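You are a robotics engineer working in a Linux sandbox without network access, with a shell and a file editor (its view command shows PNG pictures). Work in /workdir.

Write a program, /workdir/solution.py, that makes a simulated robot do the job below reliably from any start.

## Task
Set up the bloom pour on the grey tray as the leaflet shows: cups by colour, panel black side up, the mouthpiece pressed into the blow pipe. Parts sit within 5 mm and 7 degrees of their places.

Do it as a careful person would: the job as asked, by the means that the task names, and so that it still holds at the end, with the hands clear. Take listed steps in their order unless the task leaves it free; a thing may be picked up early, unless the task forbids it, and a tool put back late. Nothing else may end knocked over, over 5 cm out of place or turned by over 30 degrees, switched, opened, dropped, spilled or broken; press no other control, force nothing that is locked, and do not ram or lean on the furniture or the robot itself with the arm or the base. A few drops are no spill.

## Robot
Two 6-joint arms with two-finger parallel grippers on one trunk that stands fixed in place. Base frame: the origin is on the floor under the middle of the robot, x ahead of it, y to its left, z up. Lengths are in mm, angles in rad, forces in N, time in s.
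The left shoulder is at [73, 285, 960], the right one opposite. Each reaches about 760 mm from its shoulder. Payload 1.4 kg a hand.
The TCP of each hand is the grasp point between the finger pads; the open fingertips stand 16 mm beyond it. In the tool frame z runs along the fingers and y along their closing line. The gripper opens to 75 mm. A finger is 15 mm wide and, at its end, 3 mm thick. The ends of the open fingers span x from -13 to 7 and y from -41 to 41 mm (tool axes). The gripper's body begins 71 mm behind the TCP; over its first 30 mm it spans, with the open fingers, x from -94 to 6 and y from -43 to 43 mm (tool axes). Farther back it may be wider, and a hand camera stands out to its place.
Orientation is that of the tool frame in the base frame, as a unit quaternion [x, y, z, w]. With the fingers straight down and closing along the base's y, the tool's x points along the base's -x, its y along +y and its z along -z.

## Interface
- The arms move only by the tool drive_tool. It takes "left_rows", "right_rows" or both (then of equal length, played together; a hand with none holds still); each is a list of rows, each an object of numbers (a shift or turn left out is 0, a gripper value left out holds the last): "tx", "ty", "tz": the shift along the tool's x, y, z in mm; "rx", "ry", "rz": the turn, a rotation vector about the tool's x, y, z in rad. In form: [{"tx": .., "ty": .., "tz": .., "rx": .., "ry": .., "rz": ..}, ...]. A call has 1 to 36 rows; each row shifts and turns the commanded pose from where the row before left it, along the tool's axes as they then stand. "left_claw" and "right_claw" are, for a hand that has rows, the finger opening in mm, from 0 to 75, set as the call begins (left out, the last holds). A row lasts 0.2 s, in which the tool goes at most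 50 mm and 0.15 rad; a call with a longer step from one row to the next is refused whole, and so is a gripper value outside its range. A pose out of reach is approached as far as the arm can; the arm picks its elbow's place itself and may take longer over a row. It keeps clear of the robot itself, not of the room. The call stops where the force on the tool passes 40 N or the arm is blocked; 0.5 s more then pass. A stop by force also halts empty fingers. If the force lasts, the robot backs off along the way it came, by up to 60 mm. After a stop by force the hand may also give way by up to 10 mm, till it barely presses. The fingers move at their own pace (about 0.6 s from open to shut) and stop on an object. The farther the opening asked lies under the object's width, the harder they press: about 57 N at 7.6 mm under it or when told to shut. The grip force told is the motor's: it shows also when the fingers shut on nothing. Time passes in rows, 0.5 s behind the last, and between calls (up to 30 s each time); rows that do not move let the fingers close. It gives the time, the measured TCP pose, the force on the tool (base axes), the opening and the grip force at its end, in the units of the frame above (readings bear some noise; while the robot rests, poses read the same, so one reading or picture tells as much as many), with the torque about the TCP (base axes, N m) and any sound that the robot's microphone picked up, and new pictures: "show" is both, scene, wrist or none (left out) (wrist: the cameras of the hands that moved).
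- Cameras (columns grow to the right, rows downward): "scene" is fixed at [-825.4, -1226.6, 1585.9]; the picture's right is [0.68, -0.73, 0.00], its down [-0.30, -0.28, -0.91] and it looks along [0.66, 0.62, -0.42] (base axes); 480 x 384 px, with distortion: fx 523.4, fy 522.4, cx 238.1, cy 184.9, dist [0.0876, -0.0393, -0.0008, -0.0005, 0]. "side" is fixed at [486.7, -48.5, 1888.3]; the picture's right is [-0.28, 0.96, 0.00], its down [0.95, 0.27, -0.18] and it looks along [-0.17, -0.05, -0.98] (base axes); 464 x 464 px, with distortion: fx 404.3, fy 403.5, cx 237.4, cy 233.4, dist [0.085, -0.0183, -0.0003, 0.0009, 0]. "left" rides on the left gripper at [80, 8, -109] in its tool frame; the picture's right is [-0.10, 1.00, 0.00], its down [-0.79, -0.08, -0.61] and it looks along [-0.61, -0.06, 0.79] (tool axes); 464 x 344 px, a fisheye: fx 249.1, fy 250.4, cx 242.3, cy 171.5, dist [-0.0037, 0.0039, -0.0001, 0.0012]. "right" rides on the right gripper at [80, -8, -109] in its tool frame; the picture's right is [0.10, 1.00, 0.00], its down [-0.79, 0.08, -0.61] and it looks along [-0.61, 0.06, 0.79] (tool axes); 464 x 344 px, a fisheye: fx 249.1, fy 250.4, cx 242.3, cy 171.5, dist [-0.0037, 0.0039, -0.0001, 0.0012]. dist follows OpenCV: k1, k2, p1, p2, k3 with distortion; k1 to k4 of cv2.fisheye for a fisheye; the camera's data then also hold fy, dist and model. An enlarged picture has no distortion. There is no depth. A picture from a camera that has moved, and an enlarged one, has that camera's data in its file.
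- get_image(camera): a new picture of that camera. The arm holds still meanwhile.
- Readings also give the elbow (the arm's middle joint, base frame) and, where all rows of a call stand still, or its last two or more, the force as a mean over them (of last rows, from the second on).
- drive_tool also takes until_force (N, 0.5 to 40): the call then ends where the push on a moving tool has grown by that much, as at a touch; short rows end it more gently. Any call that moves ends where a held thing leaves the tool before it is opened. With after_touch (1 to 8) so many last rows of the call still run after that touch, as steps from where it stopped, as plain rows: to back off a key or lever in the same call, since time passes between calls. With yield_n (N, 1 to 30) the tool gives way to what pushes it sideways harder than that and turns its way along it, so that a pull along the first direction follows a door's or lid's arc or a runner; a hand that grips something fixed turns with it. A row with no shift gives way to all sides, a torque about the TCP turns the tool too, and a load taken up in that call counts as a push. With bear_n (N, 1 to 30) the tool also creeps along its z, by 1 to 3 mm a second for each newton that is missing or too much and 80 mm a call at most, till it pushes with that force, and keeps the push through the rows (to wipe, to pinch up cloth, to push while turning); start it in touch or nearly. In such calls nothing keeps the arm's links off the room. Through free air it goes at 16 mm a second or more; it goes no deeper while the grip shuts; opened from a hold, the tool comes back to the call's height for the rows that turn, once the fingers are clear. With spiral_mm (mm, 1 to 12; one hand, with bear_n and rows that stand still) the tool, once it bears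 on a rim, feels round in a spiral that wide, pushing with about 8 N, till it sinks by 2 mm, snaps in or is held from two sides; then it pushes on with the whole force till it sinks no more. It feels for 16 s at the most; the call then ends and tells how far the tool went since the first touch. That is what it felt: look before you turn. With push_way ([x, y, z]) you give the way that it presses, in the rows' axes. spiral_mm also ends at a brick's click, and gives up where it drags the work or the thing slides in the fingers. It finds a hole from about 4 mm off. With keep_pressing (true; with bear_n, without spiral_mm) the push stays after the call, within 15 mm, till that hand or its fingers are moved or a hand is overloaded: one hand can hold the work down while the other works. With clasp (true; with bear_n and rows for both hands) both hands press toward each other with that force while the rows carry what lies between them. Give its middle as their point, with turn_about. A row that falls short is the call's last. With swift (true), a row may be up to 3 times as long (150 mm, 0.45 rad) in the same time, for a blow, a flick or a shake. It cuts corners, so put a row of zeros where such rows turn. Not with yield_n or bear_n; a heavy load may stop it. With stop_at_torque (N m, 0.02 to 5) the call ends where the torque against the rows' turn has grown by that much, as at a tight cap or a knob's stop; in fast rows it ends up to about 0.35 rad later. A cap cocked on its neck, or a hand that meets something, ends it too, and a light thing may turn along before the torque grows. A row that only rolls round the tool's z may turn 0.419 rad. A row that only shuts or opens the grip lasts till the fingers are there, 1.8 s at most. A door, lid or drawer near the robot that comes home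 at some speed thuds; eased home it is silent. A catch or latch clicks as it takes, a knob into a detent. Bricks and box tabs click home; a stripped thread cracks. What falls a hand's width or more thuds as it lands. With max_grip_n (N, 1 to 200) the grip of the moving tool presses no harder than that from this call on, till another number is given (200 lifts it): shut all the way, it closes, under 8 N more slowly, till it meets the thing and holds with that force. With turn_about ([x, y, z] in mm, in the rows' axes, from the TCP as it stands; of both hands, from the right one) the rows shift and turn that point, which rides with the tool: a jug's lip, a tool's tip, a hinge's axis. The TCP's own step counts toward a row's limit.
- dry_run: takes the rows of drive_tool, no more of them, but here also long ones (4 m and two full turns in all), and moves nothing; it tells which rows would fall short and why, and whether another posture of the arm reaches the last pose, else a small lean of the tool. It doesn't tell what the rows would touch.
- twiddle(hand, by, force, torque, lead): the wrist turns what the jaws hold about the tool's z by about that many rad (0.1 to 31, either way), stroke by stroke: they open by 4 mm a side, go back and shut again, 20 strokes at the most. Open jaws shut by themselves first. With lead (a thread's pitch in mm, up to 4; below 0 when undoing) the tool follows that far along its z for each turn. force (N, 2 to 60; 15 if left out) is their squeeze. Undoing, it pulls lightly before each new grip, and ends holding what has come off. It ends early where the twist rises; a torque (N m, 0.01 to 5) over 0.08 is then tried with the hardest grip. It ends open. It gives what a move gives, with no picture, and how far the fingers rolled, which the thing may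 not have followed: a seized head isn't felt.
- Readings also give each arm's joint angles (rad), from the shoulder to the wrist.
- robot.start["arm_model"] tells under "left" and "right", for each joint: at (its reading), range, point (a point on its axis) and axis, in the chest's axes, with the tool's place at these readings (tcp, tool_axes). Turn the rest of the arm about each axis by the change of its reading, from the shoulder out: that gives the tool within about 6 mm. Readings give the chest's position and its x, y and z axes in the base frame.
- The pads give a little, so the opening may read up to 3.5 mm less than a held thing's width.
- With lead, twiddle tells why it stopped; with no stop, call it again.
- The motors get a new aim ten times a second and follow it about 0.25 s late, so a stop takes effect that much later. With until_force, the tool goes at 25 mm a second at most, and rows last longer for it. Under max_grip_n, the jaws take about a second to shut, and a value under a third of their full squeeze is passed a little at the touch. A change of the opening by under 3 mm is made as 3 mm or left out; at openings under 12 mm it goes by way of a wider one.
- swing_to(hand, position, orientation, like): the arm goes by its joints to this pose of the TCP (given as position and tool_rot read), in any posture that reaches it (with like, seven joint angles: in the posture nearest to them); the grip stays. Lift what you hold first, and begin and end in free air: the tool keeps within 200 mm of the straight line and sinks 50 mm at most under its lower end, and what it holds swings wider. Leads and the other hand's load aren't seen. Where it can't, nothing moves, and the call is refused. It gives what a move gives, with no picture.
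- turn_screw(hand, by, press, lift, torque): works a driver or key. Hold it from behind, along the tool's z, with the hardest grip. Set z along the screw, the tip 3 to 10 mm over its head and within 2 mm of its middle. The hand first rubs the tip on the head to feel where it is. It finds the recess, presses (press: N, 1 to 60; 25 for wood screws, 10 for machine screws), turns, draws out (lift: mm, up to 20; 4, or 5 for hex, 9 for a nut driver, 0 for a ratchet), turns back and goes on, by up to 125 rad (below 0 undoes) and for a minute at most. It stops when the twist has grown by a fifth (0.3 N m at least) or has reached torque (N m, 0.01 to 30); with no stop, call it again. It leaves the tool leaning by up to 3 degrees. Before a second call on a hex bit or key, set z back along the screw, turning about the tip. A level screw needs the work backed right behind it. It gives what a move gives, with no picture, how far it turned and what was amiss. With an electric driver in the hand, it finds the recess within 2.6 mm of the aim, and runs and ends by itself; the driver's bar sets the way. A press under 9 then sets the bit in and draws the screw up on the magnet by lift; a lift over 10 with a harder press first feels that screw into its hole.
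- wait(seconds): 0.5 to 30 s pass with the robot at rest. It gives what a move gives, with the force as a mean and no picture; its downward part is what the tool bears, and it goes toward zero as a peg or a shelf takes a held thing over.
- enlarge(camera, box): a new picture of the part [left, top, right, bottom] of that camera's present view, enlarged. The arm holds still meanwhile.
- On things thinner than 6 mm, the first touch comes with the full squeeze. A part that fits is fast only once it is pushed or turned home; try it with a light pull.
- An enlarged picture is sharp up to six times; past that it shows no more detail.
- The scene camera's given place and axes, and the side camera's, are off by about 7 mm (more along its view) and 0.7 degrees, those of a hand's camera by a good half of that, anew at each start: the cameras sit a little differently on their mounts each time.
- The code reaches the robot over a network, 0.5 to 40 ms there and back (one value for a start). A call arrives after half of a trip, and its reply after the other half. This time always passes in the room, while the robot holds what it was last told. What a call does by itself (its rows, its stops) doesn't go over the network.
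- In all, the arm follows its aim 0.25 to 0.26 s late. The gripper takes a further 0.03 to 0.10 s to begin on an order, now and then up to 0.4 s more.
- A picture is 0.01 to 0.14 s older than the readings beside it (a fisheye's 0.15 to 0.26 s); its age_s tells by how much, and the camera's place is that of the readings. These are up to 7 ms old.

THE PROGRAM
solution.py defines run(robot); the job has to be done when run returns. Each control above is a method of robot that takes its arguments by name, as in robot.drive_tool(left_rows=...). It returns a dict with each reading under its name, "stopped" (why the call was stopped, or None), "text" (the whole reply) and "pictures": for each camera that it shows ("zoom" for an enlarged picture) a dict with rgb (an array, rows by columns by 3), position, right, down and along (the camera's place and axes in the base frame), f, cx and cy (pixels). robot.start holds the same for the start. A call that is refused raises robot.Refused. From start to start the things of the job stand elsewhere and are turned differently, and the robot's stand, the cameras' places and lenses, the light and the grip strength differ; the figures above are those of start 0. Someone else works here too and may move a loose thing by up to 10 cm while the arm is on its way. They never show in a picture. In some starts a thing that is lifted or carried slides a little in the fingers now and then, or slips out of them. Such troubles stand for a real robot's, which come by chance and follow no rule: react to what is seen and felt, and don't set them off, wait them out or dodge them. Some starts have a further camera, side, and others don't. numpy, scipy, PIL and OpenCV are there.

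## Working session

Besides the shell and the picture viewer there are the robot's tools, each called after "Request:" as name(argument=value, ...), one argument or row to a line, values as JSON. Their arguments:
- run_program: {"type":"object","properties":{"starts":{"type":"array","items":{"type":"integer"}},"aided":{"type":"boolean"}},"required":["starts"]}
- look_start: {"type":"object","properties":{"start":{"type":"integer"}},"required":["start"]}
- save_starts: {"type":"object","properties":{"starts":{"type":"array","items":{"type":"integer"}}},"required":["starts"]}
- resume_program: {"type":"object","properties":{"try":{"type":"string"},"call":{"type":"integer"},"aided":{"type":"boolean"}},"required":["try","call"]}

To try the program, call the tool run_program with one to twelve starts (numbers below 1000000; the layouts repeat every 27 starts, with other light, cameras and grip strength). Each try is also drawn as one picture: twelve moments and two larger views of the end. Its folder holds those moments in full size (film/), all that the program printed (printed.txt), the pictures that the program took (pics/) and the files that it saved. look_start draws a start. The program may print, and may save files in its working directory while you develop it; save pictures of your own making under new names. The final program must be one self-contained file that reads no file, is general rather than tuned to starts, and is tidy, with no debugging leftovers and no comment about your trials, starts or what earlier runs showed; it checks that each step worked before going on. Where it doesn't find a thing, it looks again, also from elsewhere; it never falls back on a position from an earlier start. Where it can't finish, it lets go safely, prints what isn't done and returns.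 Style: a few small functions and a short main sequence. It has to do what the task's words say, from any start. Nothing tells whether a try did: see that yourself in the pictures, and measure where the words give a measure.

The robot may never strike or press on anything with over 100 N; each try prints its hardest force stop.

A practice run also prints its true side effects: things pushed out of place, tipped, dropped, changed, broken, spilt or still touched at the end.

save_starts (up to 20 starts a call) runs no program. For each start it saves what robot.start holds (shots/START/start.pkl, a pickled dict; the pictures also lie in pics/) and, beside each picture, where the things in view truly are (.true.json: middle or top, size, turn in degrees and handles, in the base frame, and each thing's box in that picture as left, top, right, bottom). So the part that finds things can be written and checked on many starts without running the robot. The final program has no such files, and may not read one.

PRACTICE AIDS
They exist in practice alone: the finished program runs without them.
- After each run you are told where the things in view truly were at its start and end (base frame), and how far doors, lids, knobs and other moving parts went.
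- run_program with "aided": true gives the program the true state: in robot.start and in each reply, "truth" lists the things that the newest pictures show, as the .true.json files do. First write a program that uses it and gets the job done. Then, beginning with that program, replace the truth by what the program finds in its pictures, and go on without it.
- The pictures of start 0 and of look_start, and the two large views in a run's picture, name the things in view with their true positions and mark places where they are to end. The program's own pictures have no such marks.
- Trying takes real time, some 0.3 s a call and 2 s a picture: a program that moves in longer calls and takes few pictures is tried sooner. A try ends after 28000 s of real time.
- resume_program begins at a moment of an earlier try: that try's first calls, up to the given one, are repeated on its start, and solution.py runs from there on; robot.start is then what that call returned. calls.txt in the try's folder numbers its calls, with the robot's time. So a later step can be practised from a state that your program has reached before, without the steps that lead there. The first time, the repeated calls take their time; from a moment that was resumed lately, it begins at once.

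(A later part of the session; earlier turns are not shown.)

```bash
cd /workdir && cat src/c_*.py src/d_*.py
```

```text
# ---------------------------------------------------------------- fitting outlines to pictures

FINE, WIDE = (3.0, 2.0, 1.2, 0.8, 0.5, 0.4), (8.0, 6.0, 4.0, 3.0, 2.0, 1.2, 0.8, 0.5)


class View:
    """A picture, its lens, the camera's pose, and in the camera's frame the robot's parts that screen it."""

    def __init__(self, picture, pose, screens=()):
        self.screens = screens
        self.rgb = picture["rgb"]
        self.images = {}
        self.focal = np.array([picture["f"], picture.get("fy", picture["f"])])
        self.middle = np.array([picture["cx"], picture["cy"]])
        self.fisheye = picture["dist"] if picture.get("model") == "fisheye" else None
        self.size = np.array(self.rgb.shape[1::-1])
        self.pose = pose

    def pixels(self, points):
        local = (points - self.pose[:3, 3]) @ self.pose[:3, :3]
        if self.fisheye is None:
            scale = 1 / np.maximum(local[..., 2], 1e-3)
        else:
            radius = np.hypot(local[..., 0], local[..., 1]) + 1e-9
            angle = np.arctan2(radius, local[..., 2])
            scale = angle * np.polyval([*self.fisheye[::-1], 1], angle ** 2) / radius
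        return local[..., :2] * scale[..., None] * self.focal + self.middle

    def scale(self, points):
        """Pixels for each mm at these points."""
        return self.focal[0] / np.median(np.linalg.norm(points - self.pose[:3, 3], axis=1))

    def holds(self, pixels, border=3):
        return ((pixels > border) & (pixels < self.size - 1 - border)).all(-1)

    def shows(self, points, border=3):
        screened = hidden(carry(inverse(self.pose), points), np.zeros(3), self.screens, 1.0)
        return self.holds(self.pixels(points), border) & ~screened

    def colours(self, pixels, blur=1.15):
        if blur not in self.images:
            self.images[blur] = cv2.GaussianBlur(self.rgb.astype(np.float32), (0, 0), 0.6 * blur)
        grid = np.clip(pixels, -9, 2000).astype(np.float32).reshape(-1, pixels.shape[-2], 2)
        parts = [cv2.remap(self.images[blur], grid[k:k + 30000], None, cv2.INTER_LINEAR, borderMode=cv2.BORDER_REPLICATE)
                 for k in range(0, len(grid), 30000)]
        return np.concatenate(parts).reshape(pixels.shape[:-1] + (3,))

    def trace(self, edges):
        """Pixels of edge points and the directions across the edges, pointing out of the thing."""
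        points = edges[..., POINT]
        pixels = self.pixels(points)
        along = unit(self.pixels(points + 0.1 * edges[..., ALONG]) - pixels)
        across = along[..., ::-1] * (1, -1)
        outward = self.pixels(points + 0.1 * edges[..., OUTWARD]) - pixels
        return pixels, across * np.where((across * outward).sum(-1, keepdims=True) < 0, -1, 1)

    def find_edges(self, edges, spread):
        """For each edge point: the offset (px) of the likeliest edge in the picture, and whether there is one."""
        pixels, across = self.trace(edges)
        reach = int(2.5 * spread) + 2
        offsets = np.arange(-reach, reach + 0.1, 0.5)
        line = pixels[:, None] + offsets[:, None] * across[:, None]
        beside = across[:, None, ::-1] * (1, -1)
        profile = sum(self.colours(line + k * beside) for k in (-1, 0, 1)) / 3
        step = contrast(profile[:, :-2] - profile[:, 2:], edges[:, None, TONE])
        low, mid, high = step[:, :-2], step[:, 1:-1], step[:, 2:]
        merit = np.where((mid >= low) & (mid > high) & (mid > FAINTEST_EDGE), mid, 0) ** 0.5
        merit = merit * np.exp(-0.5 * (offsets[2:-2] / spread) ** 2)
        best = (np.arange(len(edges)), merit.argmax(1))
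        fine = 0.25 * (low - high)[best] / np.minimum((low - 2 * mid + high)[best], -1e-6)
        found = merit[best] > 0
        return np.where(found, offsets[2:-2][best[1]] + fine, 0), found, across


FAINTEST_EDGE = 2.0


def contrast(difference, tone):
    """A colour step in the expected sense, or its plain size where no sense is expected."""
    return np.where(tone.any(-1), (difference * tone).sum(-1), np.linalg.norm(difference, axis=-1) / 1.7)


def hidden(points, eye, solids, margin):
    """Which points have one of the solids between them and the eye."""
    blocked = np.zeros(len(points), bool)
    balls = np.array([solid.ball for solid in solids]).reshape(-1, 4) - (*eye, -2)
    passing = (balls[:, :3] ** 2).sum(1) - (unit(points - eye) @ balls[:, :3].T) ** 2 < balls[:, 3] ** 2
    for solid, near in zip(solids, passing.T):
        if near.any():
            start = points[near] @ solid.planes[:, :3].T + solid.planes[:, 3] - margin
            slope = solid.planes @ np.r_[eye, 1] - margin - start
            cut = -start / np.where(np.abs(slope) < 1e-9, 1e-9, slope)
            enter, leave = np.where(slope < 0, cut, 0).max(1), np.where(slope >= 0, cut, 1).min(1)
            blocked[near] |= np.maximum(enter, 0) < leave
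    return blocked


def visible_edges(view, shape, pose, others):
    """The shape's edges that this view should show, in the shape's own frame."""
    eye = (inverse(pose) @ view.pose)[:3, 3]
    edges = shape.outline(eye)
    edges = edges[view.shows(carry(pose, edges[:, POINT]))]
    edges = edges[~hidden(edges[:, POINT], eye, shape.solids, -0.4)]
    return edges[~hidden(carry(pose, edges[:, POINT]), view.pose[:3, 3], others, 0.8)]


class Fit:
    """Moves a shape from a guessed pose until its outline lies on the edges in the views.

    `doubt` is the covariance of the guess in the shape's frame; `others` are solids that may hide it.
    The result holds the pose, the share of the outline that was seen, and what the edges tell.
    """

    def __init__(self, views, shape, guess, doubt, others=(), spreads=FINE, start=np.zeros(6)):
        self.pose, self.step = guess @ moved_by(start), start
        prior = np.linalg.inv(doubt)
        for count, spread in enumerate(spreads):
            if count % 2 == 0:
                outlines = [visible_edges(view, shape, self.pose, others) for view in views]
            rows = [self.measure(view, edges, guess, spread) for view, edges in zip(views, outlines) if len(edges)]
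            if not rows:
                self.expected = self.seen = self.share = 0
                return
            slopes, offsets, found, widths = (np.concatenate(part) for part in zip(*rows))
            offsets = offsets + slopes @ self.step
            for _ in range(4):
                trust = found / (1 + ((offsets - slopes @ self.step) / widths) ** 2) ** 2
                weighted = slopes.T * trust / (1 + 3 * widths ** 2)
                self.weight, self.pull = weighted @ slopes, weighted @ offsets
                self.step = np.linalg.solve(self.weight + prior, self.pull)
            self.pose = guess @ moved_by(self.step)
        self.expected, self.seen = len(trust), int((trust > 0.25).sum())
        self.share = self.seen / self.expected

    @property
    def good(self):
        return self.seen > 20 and self.share > 0.5

    def measure(self, view, edges, guess, spread):
        points = carry(self.pose, edges[:, POINT])
        width = max(1.0, spread * view.scale(points))
        offsets, found, across = view.find_edges(placed(edges, self.pose), width)
        nudged = guess @ moved_by(self.step + 1e-4 * np.eye(6))
        slopes = ((view.pixels(carry(nudged, edges[:, POINT])) - view.pixels(points)) * across).sum(-1).T / 1e-4
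        return slopes, offsets, found, np.full(len(edges), 0.7 * width)


def doubt(shifts, turns):
    """A covariance from standard deviations in mm and degrees."""
    return np.diag(np.r_[np.broadcast_to(shifts, 3), np.radians(np.broadcast_to(turns, 3))] ** 2)


def match_scores(view, edges, blur, offsets=np.zeros((1, 3))):
    """How well placed edges match the picture, summed over each set of edges or for each offset; `blur` in px."""
    across = blur * view.trace(edges)[1]
    pixels = view.pixels(edges[..., POINT] + offsets[:, None])
    step, drift = (contrast(view.colours(pixels - way, blur) - view.colours(pixels + way, blur), edges[..., TONE])
                   for way in (across, across[..., ::-1] * (1, -1)))
    return ((step - np.abs(drift)) / (np.hypot(step, drift) + 8) * view.holds(pixels)).sum(-1)


def pose_scores(views, shape, pose, steps, others, grain):
    """How well the shape matches at each step from the pose, judged with a blur of `grain` mm."""
    scores = np.zeros(len(steps))
    for view in views:
        edges = visible_edges(view, shape, pose, others)
        if len(edges):
            sparse = edges[::len(edges) // 90 + 1]
            blur = max(1.2, round(grain * view.scale(carry(pose, sparse[:, POINT]))))
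            scores += match_scores(view, placed(sparse, pose @ moved_by(steps)), blur) * len(edges) / len(sparse)
    return scores


def best_fit(views, shape, guess, spread, others):
    """A fit near the guess or, where that is poor, a clearly better one from the best of many poses farther off."""
    fits = [Fit(views, shape, guess, spread, others)]
    if fits[0].share < 0.7 and fits[0].expected > 20:
        steps = np.random.default_rng(0).multivariate_normal(np.zeros(6), 6 * spread, 2500)
        for start in steps[np.argsort(-pose_scores(views, shape, guess, steps, others, 2.5))[:3]]:
            fits.append(Fit(views, shape, guess, 6 * spread, others, start=start))
    return max(fits, key=lambda each: each.seen * each.share * (1.3 if each is fits[0] else 1))


def grid_offsets(half_x, half_y, step):
    x, y = np.meshgrid(np.arange(-half_x, half_x + 0.1, step), np.arange(-half_y, half_y + 0.1, step))
    return np.stack([x.ravel(), y.ravel(), 0 * x.ravel()], 1)


# ---------------------------------------------------------------- one arm with its gripper and camera

TRAY_GUESS = (390.0, 70.0, 729.0)
PLATFORM = Solid(box((-300, -430, 797), (162, 430, 859)))
BACKLASH = np.array([3.0, 1.0, 1.0, 1.5, 2.5, 2.7]) / 1000
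TRIM_SHARES = np.array([1.5, 1.0, 1.0, 10.0, 10.0, 3.0]) / 1000
STRIDES = np.cumsum([3, 4, 6] + [8] * 30)
ROW_KEYS = ("tx", "ty", "tz", "rx", "ry", "rz")

# What the arm's model may be off by: joint zeros, the shoulder's place and tilt, the gripper's seat,
# the lengths of the long links, and a small part of the joint angles that changes with every move.
ZEROS, PLACE, TILT, FLANGE, STRETCH, PLAY = (slice(*span) for span in itertools.pairwise((0, 6, 9, 11, 17, 19, 25)))
MODEL_DOUBT = np.r_[0.08, 0.03, 0.03, 0.045, 0.035, 0.035, 120, 160, 20, 0.008, 0.008,
                    2, 2, 3, 0.006, 0.006, 0.006, 3, 3, np.full(6, 0.002)]


def usual_leads(angles):
    """How far (rad) an aim has to lie below or above each joint to move it against friction, which grows with its load."""
    reach, level = np.hypot(*forward(angles)[:2, 3]) / 100, abs(np.sin(angles[1:4].sum()))
    return np.array([[-7, -5.7 * reach, -19, -11 - 8 * level, -13, -10], [7, 4.0 * reach, 13, 10 + 8 * level, 12, 10]]) / 1000


class Hand:
    """Moves the tool to true poses in the tray's frame, and learns the arm's errors from pictures."""

    def __init__(self, robot, side):
        self.robot, self.side = robot, side
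        self.sign = 1 if side == "left" else -1
        self.shoulder = np.add(robot.start["chest position"], (60, 300 * self.sign, 0))
        self.errors, self.covariance = np.zeros(len(MODEL_DOUBT)), np.diag(MODEL_DOUBT ** 2)
        self.reply = robot.start
        self.aim = self.angles = self.motor_angles()
        self.leads = usual_leads(self.angles)
        picture = robot.start["pictures"][side]
        camera = shift(picture["position"] - self.shoulder)
        camera[:3, :3] = Rotation.from_matrix(np.c_[picture["right"], picture["down"], picture["along"]]).as_matrix()
        self.mount = inverse(forward(self.angles)) @ camera
        self.lens = View(picture, camera, gripper_shape(75).at(inverse(self.mount)))
        self.held, self.hold = None, None

    def motor_angles(self):
        angles = np.delete(self.reply[f"{self.side}_joint angles"], 2) - (0, 0, 0, 0, np.pi / 2, 0)
        return angles * (-self.sign, 1, 1, 1, -self.sign, -self.sign)

    @property
    def gap(self):
        return self.reply[f"{self.side}_finger_gap"]

    def root(self, errors):
        tilt = errors[..., TILT]
        return shift(self.shoulder - TRAY_GUESS + errors[..., PLACE]) @ turn(0, tilt[..., 0]) @ turn(1, tilt[..., 1])

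    def pose_for(self, errors):
        flange = forward(self.angles + errors[..., ZEROS] + errors[..., PLAY], errors[..., STRETCH])
        return self.root(errors) @ flange @ moved_by(errors[..., FLANGE])

    @property
    def pose(self):
        return self.pose_for(self.errors)

    @property
    def camera(self):
        return self.pose @ self.mount

    def angles_for(self, poses):
        errors = self.errors
        flange = inverse(self.root(errors)) @ poses @ inverse(moved_by(errors[FLANGE]))
        return backward(flange, errors[STRETCH]) - errors[ZEROS] - errors[PLAY]

    def own(self, position, yaw, pitch):
        """A tool pose given from the shoulder, with y and yaw (degrees) counted away from the other arm."""
        mirrored = np.multiply(position, (1, self.sign, 1))
        return self.root(self.errors) @ shift(mirrored) @ pointing(*np.radians([yaw * self.sign, pitch]))

    @property
    def rest(self):
        return self.own((220, 0, 60), 0, 25)

    def balls(self, angles, gap):
        """Centres and radii of balls that fill the lower arm and the gripper."""
        return arm_balls(self.root(self.errors), angles + self.errors[ZEROS], gap)

    def guard_room(self, angles, gap):
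        """The room (mm) before the robot's own guard would keep the arm off its platform or its shoulder."""
        centres, radii = arm_balls(shift(self.shoulder), angles, gap)
        margins = np.where((radii > 11) & (radii < 14), 17, 9)
        tool = forward(angles)[:, :3, 3]
        shoulder = np.maximum(np.hypot(tool[:, 0], tool[:, 1]) - 195, -100 - tool[:, 2])
        return np.minimum((PLATFORM.distance(centres) - radii - margins).min(1), shoulder)

    # -- moving

    def play(self, aims, **options):
        """Sends joint aims as rows, split where a row would be too long; returns why the robot stopped early, if it did."""
        for _ in range(3):
            steps = step_between(forward(np.array([self.aim, *aims[:-1]])), forward(np.array(aims)))
            counts = np.ceil(np.linalg.norm(steps.reshape(-1, 2, 3), axis=2) / (48, 0.14)).max(1).clip(1).astype(int)
            aims = np.vstack([np.linspace(a, b, n + 1)[1:] for a, b, n in zip([self.aim, *aims], aims, counts)])
        for first in range(0, len(aims), 36):
            part = np.vstack([self.aim, aims[first:first + 36]])
            rows = [dict(zip(ROW_KEYS, step.tolist())) for step in step_between(forward(part[:-1]), forward(part[1:]))]
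            self.reply = self.robot.drive_tool(**{f"{self.side}_rows": rows}, **options)
            self.follow_readings(part)
            if stopped := self.reply["stopped"] or ("out of reach" in self.reply["text"] and "out of reach"):
                self.aim_here()
                return stopped
        return None

    def aim_here(self):
        """Makes the present pose the commanded one, after the robot has changed the command by itself."""
        self.aim = self.motor_angles()
        with contextlib.suppress(self.robot.Refused):
            position, orientation, like = (self.reply[f"{self.side}_{name}"] for name in ("position", "tool_rot", "joint angles"))
            self.reply = self.robot.swing_to(hand=self.side, position=position, orientation=orientation, like=like)

    def follow_readings(self, aims):
        """Takes in the new joint readings; a link trails its motor by the backlash."""
        motors, before = self.motor_angles(), self.angles
        trailing = before
        for aim in aims:
            trailing = np.clip(trailing, aim - self.leads[1], aim - self.leads[0])
        way = np.sign(aims[-1] - trailing) * (np.abs(aims - aims[-1]).max(0) > 3 * self.leads[1])
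        self.angles = np.clip(np.where(way, motors - way * BACKLASH, before), motors - BACKLASH, motors + BACKLASH)
        self.aim = aims[-1]
        kept = np.exp(-np.abs(self.angles - before).sum() / 0.3)
        scale = np.ones(len(self.errors))
        scale[PLAY] = kept
        self.errors, self.covariance = self.errors * scale, self.covariance * np.outer(scale, scale)
        self.covariance += np.diag((1 - scale ** 2) * MODEL_DOUBT ** 2)

    def move(self, *waypoints, pace=30.0, rests=3):
        """Goes along straight lines, `pace` mm a row, each joint's aim leading it by what its friction takes."""
        poses = []
        for a, b in itertools.pairwise([self.pose, *waypoints]):
            count = int(way_length(a, b) / pace) + 1
            poses.extend(between(a, b, np.arange(1, count + 1) / count))
        path = self.angles_for(np.array(poses))
        if joint_room(path).min() < min(-0.02, joint_room(self.angles) - 0.02):
            raise NoWay(f"the {self.side} arm cannot reach")
        lead, aims = self.aim - self.angles, []
        for before, angles in itertools.pairwise([self.angles, *path]):
            self.leads = usual_leads(angles)
            lead = np.clip(lead + 8 * (angles - before), *self.leads)
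            aims.append(np.clip(angles + lead, JOINT_LOW, JOINT_HIGH))
        stopped = self.play(aims + aims[-1:] * rests)
        self.leads *= 0.75
        self.learn_leads(path[-1], np.abs(self.aim - self.angles) > self.leads[1])
        return stopped

    def learn_leads(self, wanted, pushed):
        """What a pushed joint falls short or overshoots corrects its lead, up to twice the usual one."""
        side = (self.aim > self.angles).astype(int), np.arange(6)
        self.leads[side] = np.where(pushed, self.aim - wanted + 0.6 * (wanted - self.angles), self.leads[side])
        most = 2 * usual_leads(self.angles)
        self.leads = np.clip(self.leads, most * [[1], [0]], most * [[0], [1]])

    def nudge(self, angles):
        """One short step of the joints that are off."""
        off = angles - self.angles
        pushed = np.abs(off) > 0.0012
        aim = np.where(pushed, angles + np.where(off > 0, self.leads[1], self.leads[0]), self.aim)
        before, stopped = self.angles, self.play([np.clip(aim, JOINT_LOW, JOINT_HIGH)] * 2)
        stuck = pushed & (np.abs(self.angles - before) < 0.0005)
        self.leads += 0.002 * stuck * [-1 * (off < 0), off > 0]
        self.learn_leads(angles, pushed & (np.abs(off) > 0.004) | pushed & ~stuck)
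        return stopped

    def trimmed(self, miss, point):
        """Joint angles that shift a point of the tool's frame a little, mostly by the wrist, whose steps are finest."""
        nudged = carry(forward(self.angles + self.errors[ZEROS] + 1e-5 * np.eye(7, 6)), [point])[:, 0]
        slopes = (nudged[:6] - nudged[6]).T / 1e-5
        gain = slopes.T * TRIM_SHARES[:, None] ** 2
        return self.angles + gain @ np.linalg.solve(slopes @ gain + np.diag([0.05, 0.05, 2]), miss)

    def close_in(self, goal, tolerance, point):
        angles = self.angles_for(goal)
        for _ in range(7):
            if self.nudge(angles):
                return False
            miss = (carry(goal, [point]) - carry(self.pose, [point]))[0]
            if np.linalg.norm(miss[:2]) < tolerance and abs(miss[2]) < tolerance + 1:
                return True
            fine = np.linalg.norm(miss[:2]) < 3 and abs(miss[2]) < tolerance + 1
            angles = self.trimmed(miss, point) if fine else self.angles_for(goal)
        return np.linalg.norm(miss) < tolerance + 2

    def creep(self, goal, tolerance=3.0, point=np.zeros(3), on_the_way=3.0):
        """Goes straight in short steps, each held to the line by the readings; tells whether it got there.

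        The tolerances (mm) are for a point of the tool's frame. What blocks the way feels only a few newtons.
        """
        start, length = self.pose, way_length(self.pose, goal)
        for gone in STRIDES[STRIDES < length - 1.5]:
            if not self.close_in(between(start, goal, gone / length), on_the_way, point):
                return False
        return self.close_in(goal, tolerance, point)

    def grip(self, opening, force=200):
        """Sets the fingers, with the arm's joints slack."""
        self.leads = 0.75 * usual_leads(self.angles)
        self.play([self.motor_angles()])
        self.play([self.aim] * (3 if force > 8 else 10), max_grip_n=force, **{f"{self.side}_claw": float(opening)})

    # -- seeing

    def picture(self, around=None):
        """The camera's view; with points given, an enlargement of the part that shows them."""
        gripper = gripper_shape(self.gap).at(inverse(self.mount))
        if around is None:
            return View(self.robot.get_image(camera=self.side)["pictures"][self.side], self.camera, gripper)
        self.lens.pose = self.camera
        pixels = self.lens.pixels(np.asarray(around))
        half = np.clip(np.ptp(pixels, axis=0).max() / 2 + 8, 39, 170)
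        middle = np.clip((pixels.min(0) + pixels.max(0)) / 2, half, self.lens.size - half - 1)
        box = [int(round(edge)) for edge in (*(middle - half), *(middle + half))]
        return View(self.robot.enlarge(camera=self.side, box=box)["pictures"]["zoom"], self.camera, gripper)

    def find_fingers(self):
        """Measures where the camera sits on the gripper."""
        for around in (None, box((-15, -30, -10), (7, 30, 16))):
            view = self.picture(None if around is None else carry(self.pose, around))
            view.pose, view.screens = np.eye(4), ()
            fingers = Shape().add(gripper_shape(self.gap), inverse(self.mount))
            fit = Fit([view], fingers, np.eye(4), doubt(3, 0.3), (), (4, 4, 3, 2, 1.5, 1, 0.7, 0.5) if around is None else FINE[2:])
            self.mount = self.mount @ inverse(fit.pose)

    def sensitivity(self):
        """How the tray would seem to move for each error of the model."""
        nudged = self.pose_for(self.errors + 1e-5 * np.eye(len(self.errors)))
        return step_between(np.eye(4), self.pose @ inverse(nudged)).T / 1e-5

    def learn(self, weight, pull, noise):
        """A Kalman update from what a fit tells about the tray's seeming pose."""
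        slopes = self.sensitivity()
        gain = self.covariance @ slopes.T @ np.linalg.inv(np.eye(6) + weight @ (slopes @ self.covariance @ slopes.T + noise))
        self.errors = self.errors + gain @ pull
        self.covariance = self.covariance - gain @ weight @ slopes @ self.covariance
        self.covariance = (self.covariance + self.covariance.T) / 2

    def calibrate(self, views, landmarks, others, noise):
        """Corrects the model by landmarks in views just taken; `noise` is the doubt about their places."""
        slopes = self.sensitivity()
        for view in views:
            view.pose = self.camera
        fit = best_fit(views, landmarks, np.eye(4), slopes @ self.covariance @ slopes.T + noise, others)
        if fit.good:
            self.learn(fit.weight, fit.pull, noise + np.outer(fit.step, fit.step) * 0.01)
        return fit


FIT_NOISE = doubt(0.15, 0.04)
```

```bash
cd /workdir && cat src/e_*.py src/f_*.py
```

```text
# ---------------------------------------------------------------- the parts and the ways to grasp them

ALL_ROUND = np.radians(np.arange(0, 360, 15))


def grasps_from_above(heights, steepest, yaws=ALL_ROUND):
    """Grasps as (tool in the thing's frame, cost); the fingers close on a level line."""
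    return [(shift(height * Z) @ pointing(yaw, np.radians(pitch)), pitch / 10 + rank / 2)
            for rank, height in enumerate(heights) for pitch in range(0, steepest + 1, 10) for yaw in yaws]


def grasps_at_rim():
    """The panel by its faces, near either end, with the rim well short of the palm."""
    grasps, rim = [], spokes(120) * (75, 110, 1)
    for end, angle, skew, roll in itertools.product((90, 270), range(-30, 51, 10), range(-40, 31, 10), (-90, 90)):
        point = (62, 96, 0) * turn(2, np.radians(end + angle))[:3, 0]
        inward = np.arctan2(-point[1], -point[0]) + np.radians(skew)
        tool = shift(point + 3 * Z) @ pointing(inward, np.pi / 2) @ turn(2, np.radians(roll))
        x, _, z = carry(inverse(tool), rim).T
        if z[(x < 7) & (x > finger_back(z))].min() > -28 and z[(x < 8) & (x > -94)].min() > -42:
            grasps.append((tool, (abs(angle) + abs(skew)) / 20))
    return grasps


def straight_postures(tools, place):
    """Postures as (tools where the fingers shut or open, tools where they come and go, cost)."""
    return [(tools, tools, 0)]


def tipped_postures(tools, place):
    """The hand comes in steeply, and its lower finger tips the panel over the far edge of what it lies on."""
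    ahead = turn(2, np.arctan2(tools[:, 1, 2], tools[:, 0, 2]))
    hinge, rim = ahead @ shift((42 if place is None else 80) * X), shift(tools[:, :3, 3]) @ ahead @ shift(-20 * X)
    return [(hinge @ turn(1, np.radians(tip)) @ inverse(hinge) @ tools,
             rim @ shift(-10 * Z) @ turn(1, np.radians(tip + steeper)) @ shift(37.5 * Z) @ inverse(rim) @ tools, tip / 4)
            for tip, steeper in ((8, 4), (12, 10), (15, 4), (15, 11), (18, 4), (18, 10), (21, 4), (21, 11))]


def slanted_postures(tools, place):
    """A slot leaves a stick a little play, which can be spent on reach."""
    slants = [] if place is None else itertools.product((-0.04, 0.04), (-0.06, 0.06))
    poses = [shift(25 * Z) @ turn(0, tilt) @ turn(2, twist) @ shift(-25 * Z) @ tools for tilt, twist in slants]
    return [(tools, tools, 0)] + [(pose, pose, 3) for pose in poses]


@dataclass(eq=False)
class Kind:
    """`lift` frees it from its holder, `back` frees the fingers from it, `spins` counts its equal turns."""
    name: str
    count: int
    shape: Shape
    grasps: list
    width: float
    opening: float
    release: float
    force: float
    lift: float
    back: float
    spins: int
    holder: Shape = None
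    postures: object = straight_postures

    def __post_init__(self):
        self.tools, self.costs = (np.array(column) for column in zip(*self.grasps))
        self.corners = np.vstack([solid.corners for solid in self.shape.solids])
        self.skin = np.vstack([self.shape.outline(eye)[::6, POINT] for eye in 900 * (np.eye(3) + 0.1)])
        self.wobble = 2.5 if self.holder and self.postures is not tipped_postures else 0.3


def round_holder(radius, top):
    return Shape().body(lathe((radius, 0), (radius, top)), ANY)


CUP = Kind("cup", 5, cup_shape(), grasps_from_above([44], 50), 50, 68, 62, 10, 35, 45, 2)
BOTTLE = Kind("bottle", 1, bottle_shape(), grasps_from_above([42], 50), 28, 56, 46, 11, 35, 60, 8)
POT = Kind("pot", 3, pot_shape(), grasps_from_above([53], 40), 65, 75, 75, 4, 35, 45, 8)
PANEL = Kind("panel", 1, panel_shape(), grasps_at_rim(), 6, 75, 75, 200, 35, 45, 2,
             Shape().body(box((-50, -45, -55), (50, 45, 0))), tipped_postures)
STICK = Kind("stick", 5, stick_shape(), grasps_from_above([100, 88, 110, 119], 70, (0, np.pi)), 2, 22, 16, 200, 45, 70, 2,
             Shape().body(box((-19, -13, 0), (19, 13, 30)), ANY), slanted_postures)
PIPE = Kind("pipe", 1, pipe_shape(), grasps_from_above([137], 60), 23, 44, 38, 15, 52, 45, 8, round_holder(15, 36))
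MOUTHPIECE = Kind("mouthpiece", 1, mouthpiece_shape(), grasps_from_above([62], 60), 11.6, 32, 26, 200, 47, 55, 8,
                  round_holder(13.7, 31))
KINDS = (POT, CUP, BOTTLE, PANEL, PIPE, STICK, MOUTHPIECE)


class Thing:
    def __init__(self, kind, pose):
        self.kind, self.shape, self.paint, self.place = kind, kind.shape, None, None
        self.steady, self.shunned = True, np.zeros((2, len(kind.tools)))
        self.put(pose)

    def put(self, pose):
        self.pose, self.solids = pose, self.shape.at(pose)

    def __str__(self):
        return f"{self.paint} {self.kind.name}" if self.paint else self.kind.name


@dataclass(eq=False)
class Place:
    """Where a thing is to rest, on the tray or in a `base`; it goes `depth` deep into what holds it."""
    offset: np.ndarray
    depth: float = 0.0
    tolerance: float = 1.5
    base: Thing = None
    paint: str = None

    @property
    def pose(self):
        return self.offset if self.base is None else self.base.pose @ self.offset


# ---------------------------------------------------------------- the bench, and free ways over it

BOARD = np.array([175.0, 415.0, 0.0])
AMPLE, TIGHT = 16.0, 3.0


def ground_height(points):
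    return np.where((np.abs(points[:, :2]) < (150, 165)).all(1), FLOOR, 0)


def surroundings():
    """The board, the side wall, the post, the leaflet with the shelf behind it, and the cloths."""
    boxes = [((-200, -900, -60), (600, 900, 0)), ((-600, 440, -60), (600, 600, 900)), ((50, -500, 0), (100, -451, 900)),
             ((210, 215, 0), (500, 440, 95)), ((265, -500, 0), (500, -200, 95))]
    leaflet = [(x, y, z) for x, z in ((212, 0), (212, 10), (420, 370), (600, 370), (600, 0)) for y in (-215, 215)]
    return [Solid(box(*corners)) for corners in boxes] + [Solid(np.array(leaflet, float))]


class Bench:
    """What is known of the things and obstacles, and the two hands that work among them."""

    def __init__(self, hands):
        self.hands, self.things = hands, []
        self.marks, raised_parts = tray_shape()
        self.fixtures, self.room = list(raised_parts.solids), surroundings()
        self.holders, self.stick_holders = [], []
        self.unexplored = [Solid(box(-BOARD, BOARD + 140 * Z))]
        self.random = np.random.default_rng(0)

    def add(self, thing):
        self.things.append(thing)
        if thing.kind.holder:
            self.holders += thing.kind.holder.at(thing.pose)
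        if thing.kind is STICK:
            self.stick_holders.append(thing.pose)

    def follow_loads(self):
        for hand in self.hands:
            if hand.held:
                hand.held.put(hand.pose @ hand.hold)

    def all(self, kind):
        return [thing for thing in self.things if thing.kind is kind]

    def other(self, hand):
        return next(each for each in self.hands if each is not hand)

    def solids(self, *without):
        things = [thing for thing in self.things if thing not in without]
        return [solid for thing in things for solid in thing.solids] + self.holders

    def robot_parts(self, hand):
        """The other arm and the platform that carries both."""
        other = self.other(hand)
        centres, radii = other.balls(other.angles, other.gap)
        other_arm = Solid((centres[:, None] + (radii[:, None, None] + 15) * np.vstack([np.eye(3), -np.eye(3)])).reshape(-1, 3))
        return [other_arm, PLATFORM.at(hand.root(hand.errors) @ shift(-hand.shoulder))]

    def obstacles(self, hand, *without):
        return self.solids(*without) + self.fixtures + self.room + self.unexplored + self.robot_parts(hand)

    def slack(self, hand, poses, gap, obstacles, load=None):
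        """The room (mm) that each tool pose leaves to obstacles and to the limits of the joints."""
        angles = hand.angles_for(poses)
        slack = np.minimum(AMPLE, 70 * joint_room(angles))
        reachable = slack > -TIGHT
        if not reachable.any():
            return slack
        centres, radii = hand.balls(angles[reachable], gap)
        radii = radii + np.clip(radii - 8, 0, 3)
        if load is not None:
            centres, radii = np.hstack([centres, carry(poses[reachable], load)]), np.r_[radii, np.zeros(len(load))]
        free = np.full(centres.shape[:2], AMPLE)
        low, high = centres - (radii + AMPLE)[:, None], centres + (radii + AMPLE)[:, None]
        lowest, highest = low.min(1), high.max(1)
        for solid in obstacles:
            rows = np.flatnonzero(((lowest < solid.high) & (highest > solid.low)).all(1))
            if len(rows):
                row, ball = np.nonzero(((low[rows] < solid.high) & (high[rows] > solid.low)).all(2))
                near = rows[row], ball
                free[near] = np.minimum(free[near], solid.distance(centres[near]) - radii[ball])
        slack[reachable] = np.minimum.reduce([slack[reachable], hand.guard_room(angles[reachable], gap), free.min(1)])
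        return slack

    def stations(self, hand, ends):
        """Poses that a way between two ends may pass through, none tilted otherwise than the ends."""
        poses = [raised(end, height) for end in ends for height in (30, 70, 120)]
        root, swings = hand.root(hand.errors), hand.angles_for(ends)[:, 0]
        for k in range(80):
            end, swing = ends[k % 2], self.random.uniform(swings.min() - 0.2, swings.max() + 0.2)
            far = turn(2, swing - swings[k % 2] + self.random.normal(0, 0.7)) @ end
            far[:3, 3] = (root @ turn(2, swing) @ shift((self.random.uniform(220, 560), 0, self.random.uniform(-110, 60))))[:3, 3]
            near = turn(2, self.random.normal(0, 0.25)) @ end
            near[:3, 3] = 0.9 * end[:3, 3] + 0.1 * root[:3, 3] + self.random.normal((0, 0, 20), 30)
            poses += [far, near]
        return np.array(poses)

    def route(self, hand, start, goal, gap, thing=None, hold=None):
        """The shortest way found through stations, with a thing in the hand or none; legs are checked as needed."""
        load = None if thing is None else carry(hold, thing.kind.skin)
        obstacles, ends = self.obstacles(hand, thing), np.array([start, goal])
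        at_ends = self.slack(hand, ends, gap, obstacles, load)

        def free(poses):
            away = np.linalg.norm(poses[:, None, :3, 3] - ends[:, :3, 3], axis=2)
            wanted = np.minimum((at_ends + 0.1 * away).min(1), AMPLE - 2) - 1
            return self.slack(hand, poses, gap, obstacles, load) >= wanted

        def passable(a, b):
            poses = between(nodes[a], nodes[b], np.linspace(0, 1, int(lengths[a, b] / 14) + 2))
            return np.abs(np.diff(hand.angles_for(poses), axis=0)).max() < 0.4 and free(poses).all()

        stations = self.stations(hand, ends)
        nodes = np.vstack([ends, stations[free(stations)][:50]])
        steps = step_between(nodes[:, None], nodes[None])
        lengths = np.linalg.norm(steps[..., :3], axis=2) + 150 * np.linalg.norm(steps[..., 3:], axis=2) + 20
        checked = set()
        while (before := dijkstra(lengths, indices=0, return_predecessors=True)[1])[1] >= 0:
            way = [1]
            while way[0]:
                way.insert(0, before[way[0]])
            blocked = next((leg for leg in itertools.pairwise(way) if leg not in checked and not (checked.add(leg) or passable(*leg))), None)
            if blocked is None:
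                return nodes[way[1:]]
            lengths[blocked] = lengths[blocked[::-1]] = np.inf
        raise NoWay(f"the {hand.side} arm finds no free way")

    def travel(self, hand, goal, **options):
        stopped = hand.move(*self.route(hand, hand.pose, goal, hand.gap, hand.held, hand.hold), **options)
        if stopped:
            raise Trouble(f"the {hand.side} arm was stopped: {stopped}")

    def park(self, hand):
        if np.linalg.norm(hand.pose[:3, 3] - hand.rest[:3, 3]) > 25:
            self.travel(hand, hand.rest, rests=0)
# ---------------------------------------------------------------- looking, and finding the tray and the parts

def find_tray(bench, hand):
    """Finds the tray under the hand, and so gives the arm's model its first correction."""
    for position, yaw in (((220, -200, 40), -20), ((280, -260, 50), -40), ((200, -120, 50), 0)):
        hand.move(hand.own(position, yaw, 0))
        hand.find_fingers()
        view, offsets, guesses = hand.picture(), grid_offsets(140, 180, 5), []
        for turned in turn(2, np.radians(np.arange(-12, 13, 3))):
            scores = match_scores(view, placed(bench.marks.outline(view.pose[:3, 3])[::4], turned), 3, offsets)
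            guesses.append((scores.max(), shift(offsets[scores.argmax()]) @ turned))
        pose = max(guesses, key=lambda guess: guess[0])[1]
        for _ in range(2):
            fit = Fit([view], bench.marks, pose, doubt(20, 5), (), WIDE)
            pose = fit.pose
        if fit.seen > 150 and fit.share > 0.55:
            weight, camera = np.linalg.inv(doubt(3, 1)), inverse(pose) @ view.pose
            for k in range(4):
                hand.learn(weight, weight @ step_between(np.eye(4), hand.camera @ inverse(camera)), doubt(8 / 2 ** k, 3 / 2 ** k))
            hand.calibrate([view], bench.marks, (), FIT_NOISE)
            return
    raise Trouble("the tray was not found")


def look(bench, hand, points=np.zeros((0, 3))):
    """A picture, and an enlargement of the points if it shows them; both correct the arm's model."""
    views = [hand.picture()]
    if len(shown := points[views[0].holds(views[0].pixels(points), -10)]) > 1:
        views.append(hand.picture(shown))
    for view in views:
        view.screens += [solid.at(inverse(view.pose)) for solid in bench.robot_parts(hand)]
    bench.follow_loads()
    hand.calibrate(views, bench.marks, bench.solids(), FIT_NOISE)
    bench.follow_loads()
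    standing = [thing for thing in bench.things if thing.kind in (CUP, POT, BOTTLE) and thing.steady]
    hand.calibrate(views[:1], together(standing), bench.solids(*standing) + bench.fixtures, doubt(0.8, 0.15))
    for view in views:
        view.pose = hand.camera
    bench.follow_loads()
    return views


def together(things):
    shape = Shape()
    for thing in things:
        shape.add(thing.shape, thing.pose)
    return shape


SIGHT = np.array([-0.34, 0.0, 0.94])


def go_to_see(bench, hand, points, distance, earlier=(), *without):
    """Takes the hand to where it sees the points and the tray well, away from the places of earlier views."""
    middle = np.mean(points, 0)
    turns = np.array([pointing(yaw, pitch) for yaw in ALL_ROUND for pitch in np.radians((-30, -15, 0, 15, 30, 45))])
    poses = np.vstack([shift(middle) @ turns @ shift(-share * distance * SIGHT - hand.mount[:3, 3]) for share in (0.85, 1, 1.2)])
    poses = poses[bench.slack(hand, poses, hand.gap, bench.obstacles(hand)) > 10]
    marks, solids, costs = bench.marks.outline(900 * Z)[::12, POINT], bench.solids(*without) + bench.robot_parts(hand), []
    for pose in poses:
        hand.lens.pose = pose @ hand.mount
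        eye = hand.lens.pose[:3, 3]
        shown, tray = (np.mean(hand.lens.shows(each, 10) & ~hidden(each, eye, solids, 0)) for each in (points, marks))
        sameness = sum(np.exp(-np.linalg.norm(eye - view.pose[:3, 3]) / 90) for view in earlier)
        effort = np.linalg.norm(step_between(hand.pose, pose) * np.repeat((1, 150), 3)) / 1500
        slant = 1 - unit(eye - middle)[2]
        costs.append(2 * sameness + effort + 2 * slant + np.linalg.norm(eye - middle) / distance - 2 * min(0.4, tray) - 3 * shown)
    for pose in poses[np.argsort(costs)[:5]]:
        try:
            bench.travel(hand, pose)
        except NoWay:
            continue
        return
    raise NoWay(f"the {hand.side} arm finds no place to look from")


def look_over(bench, hand, spot, half, earlier, *without):
    """A picture of a square of the board."""
    go_to_see(bench, hand, patch(spot, half), 220 + half, earlier, *without)
    return look(bench, hand)[0]


def patch(middle, half):
    return grid_offsets(half, half, half / 2) + (*middle[:2], 20)


def explore(bench, hand):
    """Calibrates the arm over the tray, and returns views of its side of the board."""
    find_tray(bench, hand)
    views = []
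    for x, y in ((0, 0), (0, 60), (-60, 290), (60, 290), (-60, 310), (80, 310)):
        views.append(look_over(bench, hand, (x, y * hand.sign), 105, views))
    bench.park(hand)
    return views


TILE = 45


def within_sight(views, point):
    return [view for view in views if np.linalg.norm(view.pose[:3, 3] - point) < 520]


def likely_poses(views, shape, tiles, yaws, others):
    """For each tile and yaw the pose where the shape matches the views best; the best come first."""
    offsets, guesses = grid_offsets(TILE // 2 - 1, TILE // 2 - 1, 3), []
    for tile, yaw in itertools.product(tiles, yaws):
        pose, scores = shift(tile) @ turn(2, yaw), np.zeros(len(offsets))
        for view in within_sight(views, tile):
            edges = visible_edges(view, shape, pose, others)
            sparse = edges[::len(edges) // 60 + 1]
            if len(edges):
                scores += match_scores(view, placed(sparse, pose), 2, offsets) * len(edges) / len(sparse)
        guesses.append((-scores.max(), shift(offsets[scores.argmax()]) @ pose))
    return [pose for _, pose in sorted(guesses, key=lambda guess: guess[0])]


def search(bench, views, kind, shape, tiles, count, *without):
    """The poses of up to `count` upright things of a shape, apart from the things already known."""
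    others, tried, found = bench.solids(*without), [np.full(3, np.inf)], []
    taken = [thing.pose[:3, 3] for thing in bench.things if thing not in without]
    yaws = np.arange(0, np.pi, np.pi / 5) if kind in (PANEL, STICK) else [0]
    for pose in likely_poses(views, shape, tiles, yaws, others):
        if len(tried) <= 2 * count + 6 and np.linalg.norm(np.array(tried) - pose[:3, 3], axis=1).min() > 9:
            tried.append(pose[:3, 3])
            near = within_sight(views, pose[:3, 3])
            fit = Fit(near, shape, pose, doubt((5, 5, 0.5), (0.3, 0.3, 15)), others)
            fit = Fit(near, shape, fit.pose, doubt((5, 5, 0.5), (0.3, 0.3, 15)), others)
            match = pose_scores(near, shape, fit.pose, np.zeros((1, 6)), others, 0.5)[0]
            if fit.seen > 60 and fit.share > 0.55 and match > 0.28 * fit.expected:
                found.append((match * fit.share, upright(fit.pose)))
    poses = []
    for _, pose in sorted(found, key=lambda each: -each[0]):
        if len(poses) < count and all(np.linalg.norm(pose[:3, 3] - spot) > 22 for spot in taken):
            poses.append(pose)
            taken.append(pose[:3, 3])
    return poses


LID_COLOURS = {"yellow": (0.9, 0.9, 0.2), "pink": (0.85, 0.2, 0.45), "purple": (0.4, 0.25, 0.75),
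               "white": (1, 1, 1), "black": (0.2, 0.2, 0.2)}


def lid_colour(bench, views, cup):
    """The colour of the lid's middle against its white rim, from the views that glint least."""
    ratios = []
    for view in within_sight(views, cup.pose[:3, 3]):
        circles = [carry(cup.pose, radius * spokes(24) + 50 * Z) for radius in (15.5, 22)]
        shown = view.shows(circles[1]) & ~hidden(circles[1], view.pose[:3, 3], bench.solids(cup), 1)
        if shown.mean() > 0.6:
            middle, rim = (np.median(view.colours(view.pixels(circle[shown])), 0) for circle in circles)
            ratios.append(middle / rim)
    return np.percentile(ratios, 25, axis=0) if ratios else np.full(3, 0.6)


def with_slot_found(views, pose, others):
    """The pose of a cup, turned to where the views from above show its slot."""
    steps = np.outer(np.radians(sorted(range(-90, 90, 3), key=abs)), np.r_[0, 0, 0, Z])
    steep = [view for view in views if unit(view.pose[:3, 3] - carry(pose, [50 * Z])[0])[2] > 0.3]
    return pose @ moved_by(steps[pose_scores(steep, slot_shape(), pose, steps, others, 0.8).argmax()])


def name_cups(bench, views):
    cups = bench.all(CUP)
    colours = np.array([lid_colour(bench, views, cup) for cup in cups])
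    for k, paint in zip(*linear_sum_assignment(((colours[:, None] - list(LID_COLOURS.values())) ** 2).sum(2))):
        cup = cups[k]
        cup.paint = list(LID_COLOURS)[paint]
        cup.shape = cup_shape(cup.paint, slot=True)
        cup.put(with_slot_found(within_sight(views, cup.pose[:3, 3]), cup.pose, bench.solids(cup)))


def reconcile(bench, views):
    """Lets the views and the things found in them correct each other."""
    landmarks = together(bench.things).add(bench.marks)
    for view in views:
        if (fit := Fit([view], landmarks, np.eye(4), doubt(2, 0.4), bench.holders)).good:
            view.pose = inverse(fit.pose) @ view.pose
    for thing in bench.things:
        near = within_sight(views, thing.pose[:3, 3])
        if (fit := Fit(near, thing.shape, thing.pose, doubt((2, 2, 0.2), (0.2, 0.2, 4)), bench.solids(thing))).good:
            thing.put(upright(fit.pose))


def find_things(bench, views, tiles):
    """Adds the things that are still missing, as far as the views show them; tells whether all are there."""
    for kind in KINDS * 2:
        if (missing := kind.count - len(bench.all(kind))):
            shape = Shape().add(kind.shape).add(kind.holder or Shape())
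            height = -min((solid.low[2] for solid in shape.solids))
            for pose in search(bench, views, kind, kind.shape if height else shape, tiles + height * Z, missing):
                bench.add(Thing(kind, pose))
            reconcile(bench, views)
    return all(len(bench.all(kind)) == kind.count for kind in KINDS)


def survey(bench):
    """Finds the tray and every part, with more views of the board for as long as a part is missing."""
    views = [view for hand in bench.hands for view in explore(bench, hand)]
    tiles = grid_offsets(4 * TILE, 10 * TILE, TILE)
    beside_tray = tiles[np.abs(tiles[:, 1]) > 150]
    for y in (380, 230, 300, 80, None):
        if find_things(bench, views, beside_tray if y == 380 else tiles):
            name_cups(bench, views)
            bench.unexplored = []
            return
        for hand in bench.hands if y else ():
            for x in (-100, 100):
                views.append(look_over(bench, hand, (x, y * hand.sign), 70, views))
            bench.park(hand)
    raise Trouble("not found: " + ", ".join(kind.name for kind in KINDS if len(bench.all(kind)) < kind.count))


# ---------------------------------------------------------------- keeping track of the parts

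def outline_points(thing):
    return carry(thing.pose, thing.kind.skin)


def refit(bench, views, thing):
    """Measures a resting thing anew, near where it was; returns the fit."""
    others, wobble = bench.solids(thing) + bench.fixtures, thing.kind.wobble
    fit = best_fit(views, thing.shape, thing.pose, doubt((2.5, 2.5, 1), (wobble, wobble, 5)), others)
    if fit.good and thing.kind is CUP:
        turned = with_slot_found(views, fit.pose, others)
        fit = Fit(views, thing.shape, turned, doubt(1, (0.2, 0.2, 4)), others)
    if fit.good:
        thing.put(fit.pose)
        thing.steady = True
    return fit


def measure_hold(bench, views, hand):
    """Measures how the thing sits in the fingers; it can slide along the pads and swing about their line."""
    thing = hand.held
    shape = Shape().add(thing.shape, hand.hold)
    spread = doubt(3, 1.2) if thing.kind is PANEL else doubt((1.5, 0.6, 1.5), (0.8, 2.5, 1))
    fit = best_fit(views, shape, hand.pose, spread, bench.solids(thing) + bench.fixtures)
    if fit.seen > 20 and fit.share > 0.35:
        hand.hold = inverse(hand.pose) @ fit.pose @ hand.hold
        thing.put(hand.pose @ hand.hold)
    return fit


def relocate(bench, thing):
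    """Looks for a thing that is not where it was: around that place first, then all over the board."""
    last, views, thing.steady = thing.pose[:3, 3] * (1, 1, 0), [], False
    height = 55 if thing.kind is PANEL else 0
    bench.unexplored = [Solid(box(last - (130, 130, 0), last + (130, 130, height + np.ptp(thing.kind.corners[:, 2]))))]
    tiles = grid_offsets(4 * TILE, 10 * TILE, TILE)
    tiles[:, 2] = height or ground_height(tiles)
    hands = sorted(bench.hands, key=lambda hand: -hand.sign * last[1])
    looks = [(hands[0], last)] * 3 + [(hand, (x, y * hand.sign)) for hand in hands for y in (300, 60) for x in (-70, 70)]
    for count, (hand, spot) in enumerate(looks):
        bench.park(bench.other(hand))
        views.append(look_over(bench, hand, spot, 100, views, thing))
        near = tiles[np.linalg.norm(tiles - last, axis=1) < (170 if count < 3 else 1000)]
        shape = cup_shape(thing.paint) if thing.kind is CUP else thing.shape
        for pose in search(bench, views, thing.kind, shape, near, 1, thing) if count else ():
            thing.put(pose)
            thing.place, bench.unexplored = None, []
            refit(bench, views, thing)
            return
    raise Lost(f"the {thing} was not found again")
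```

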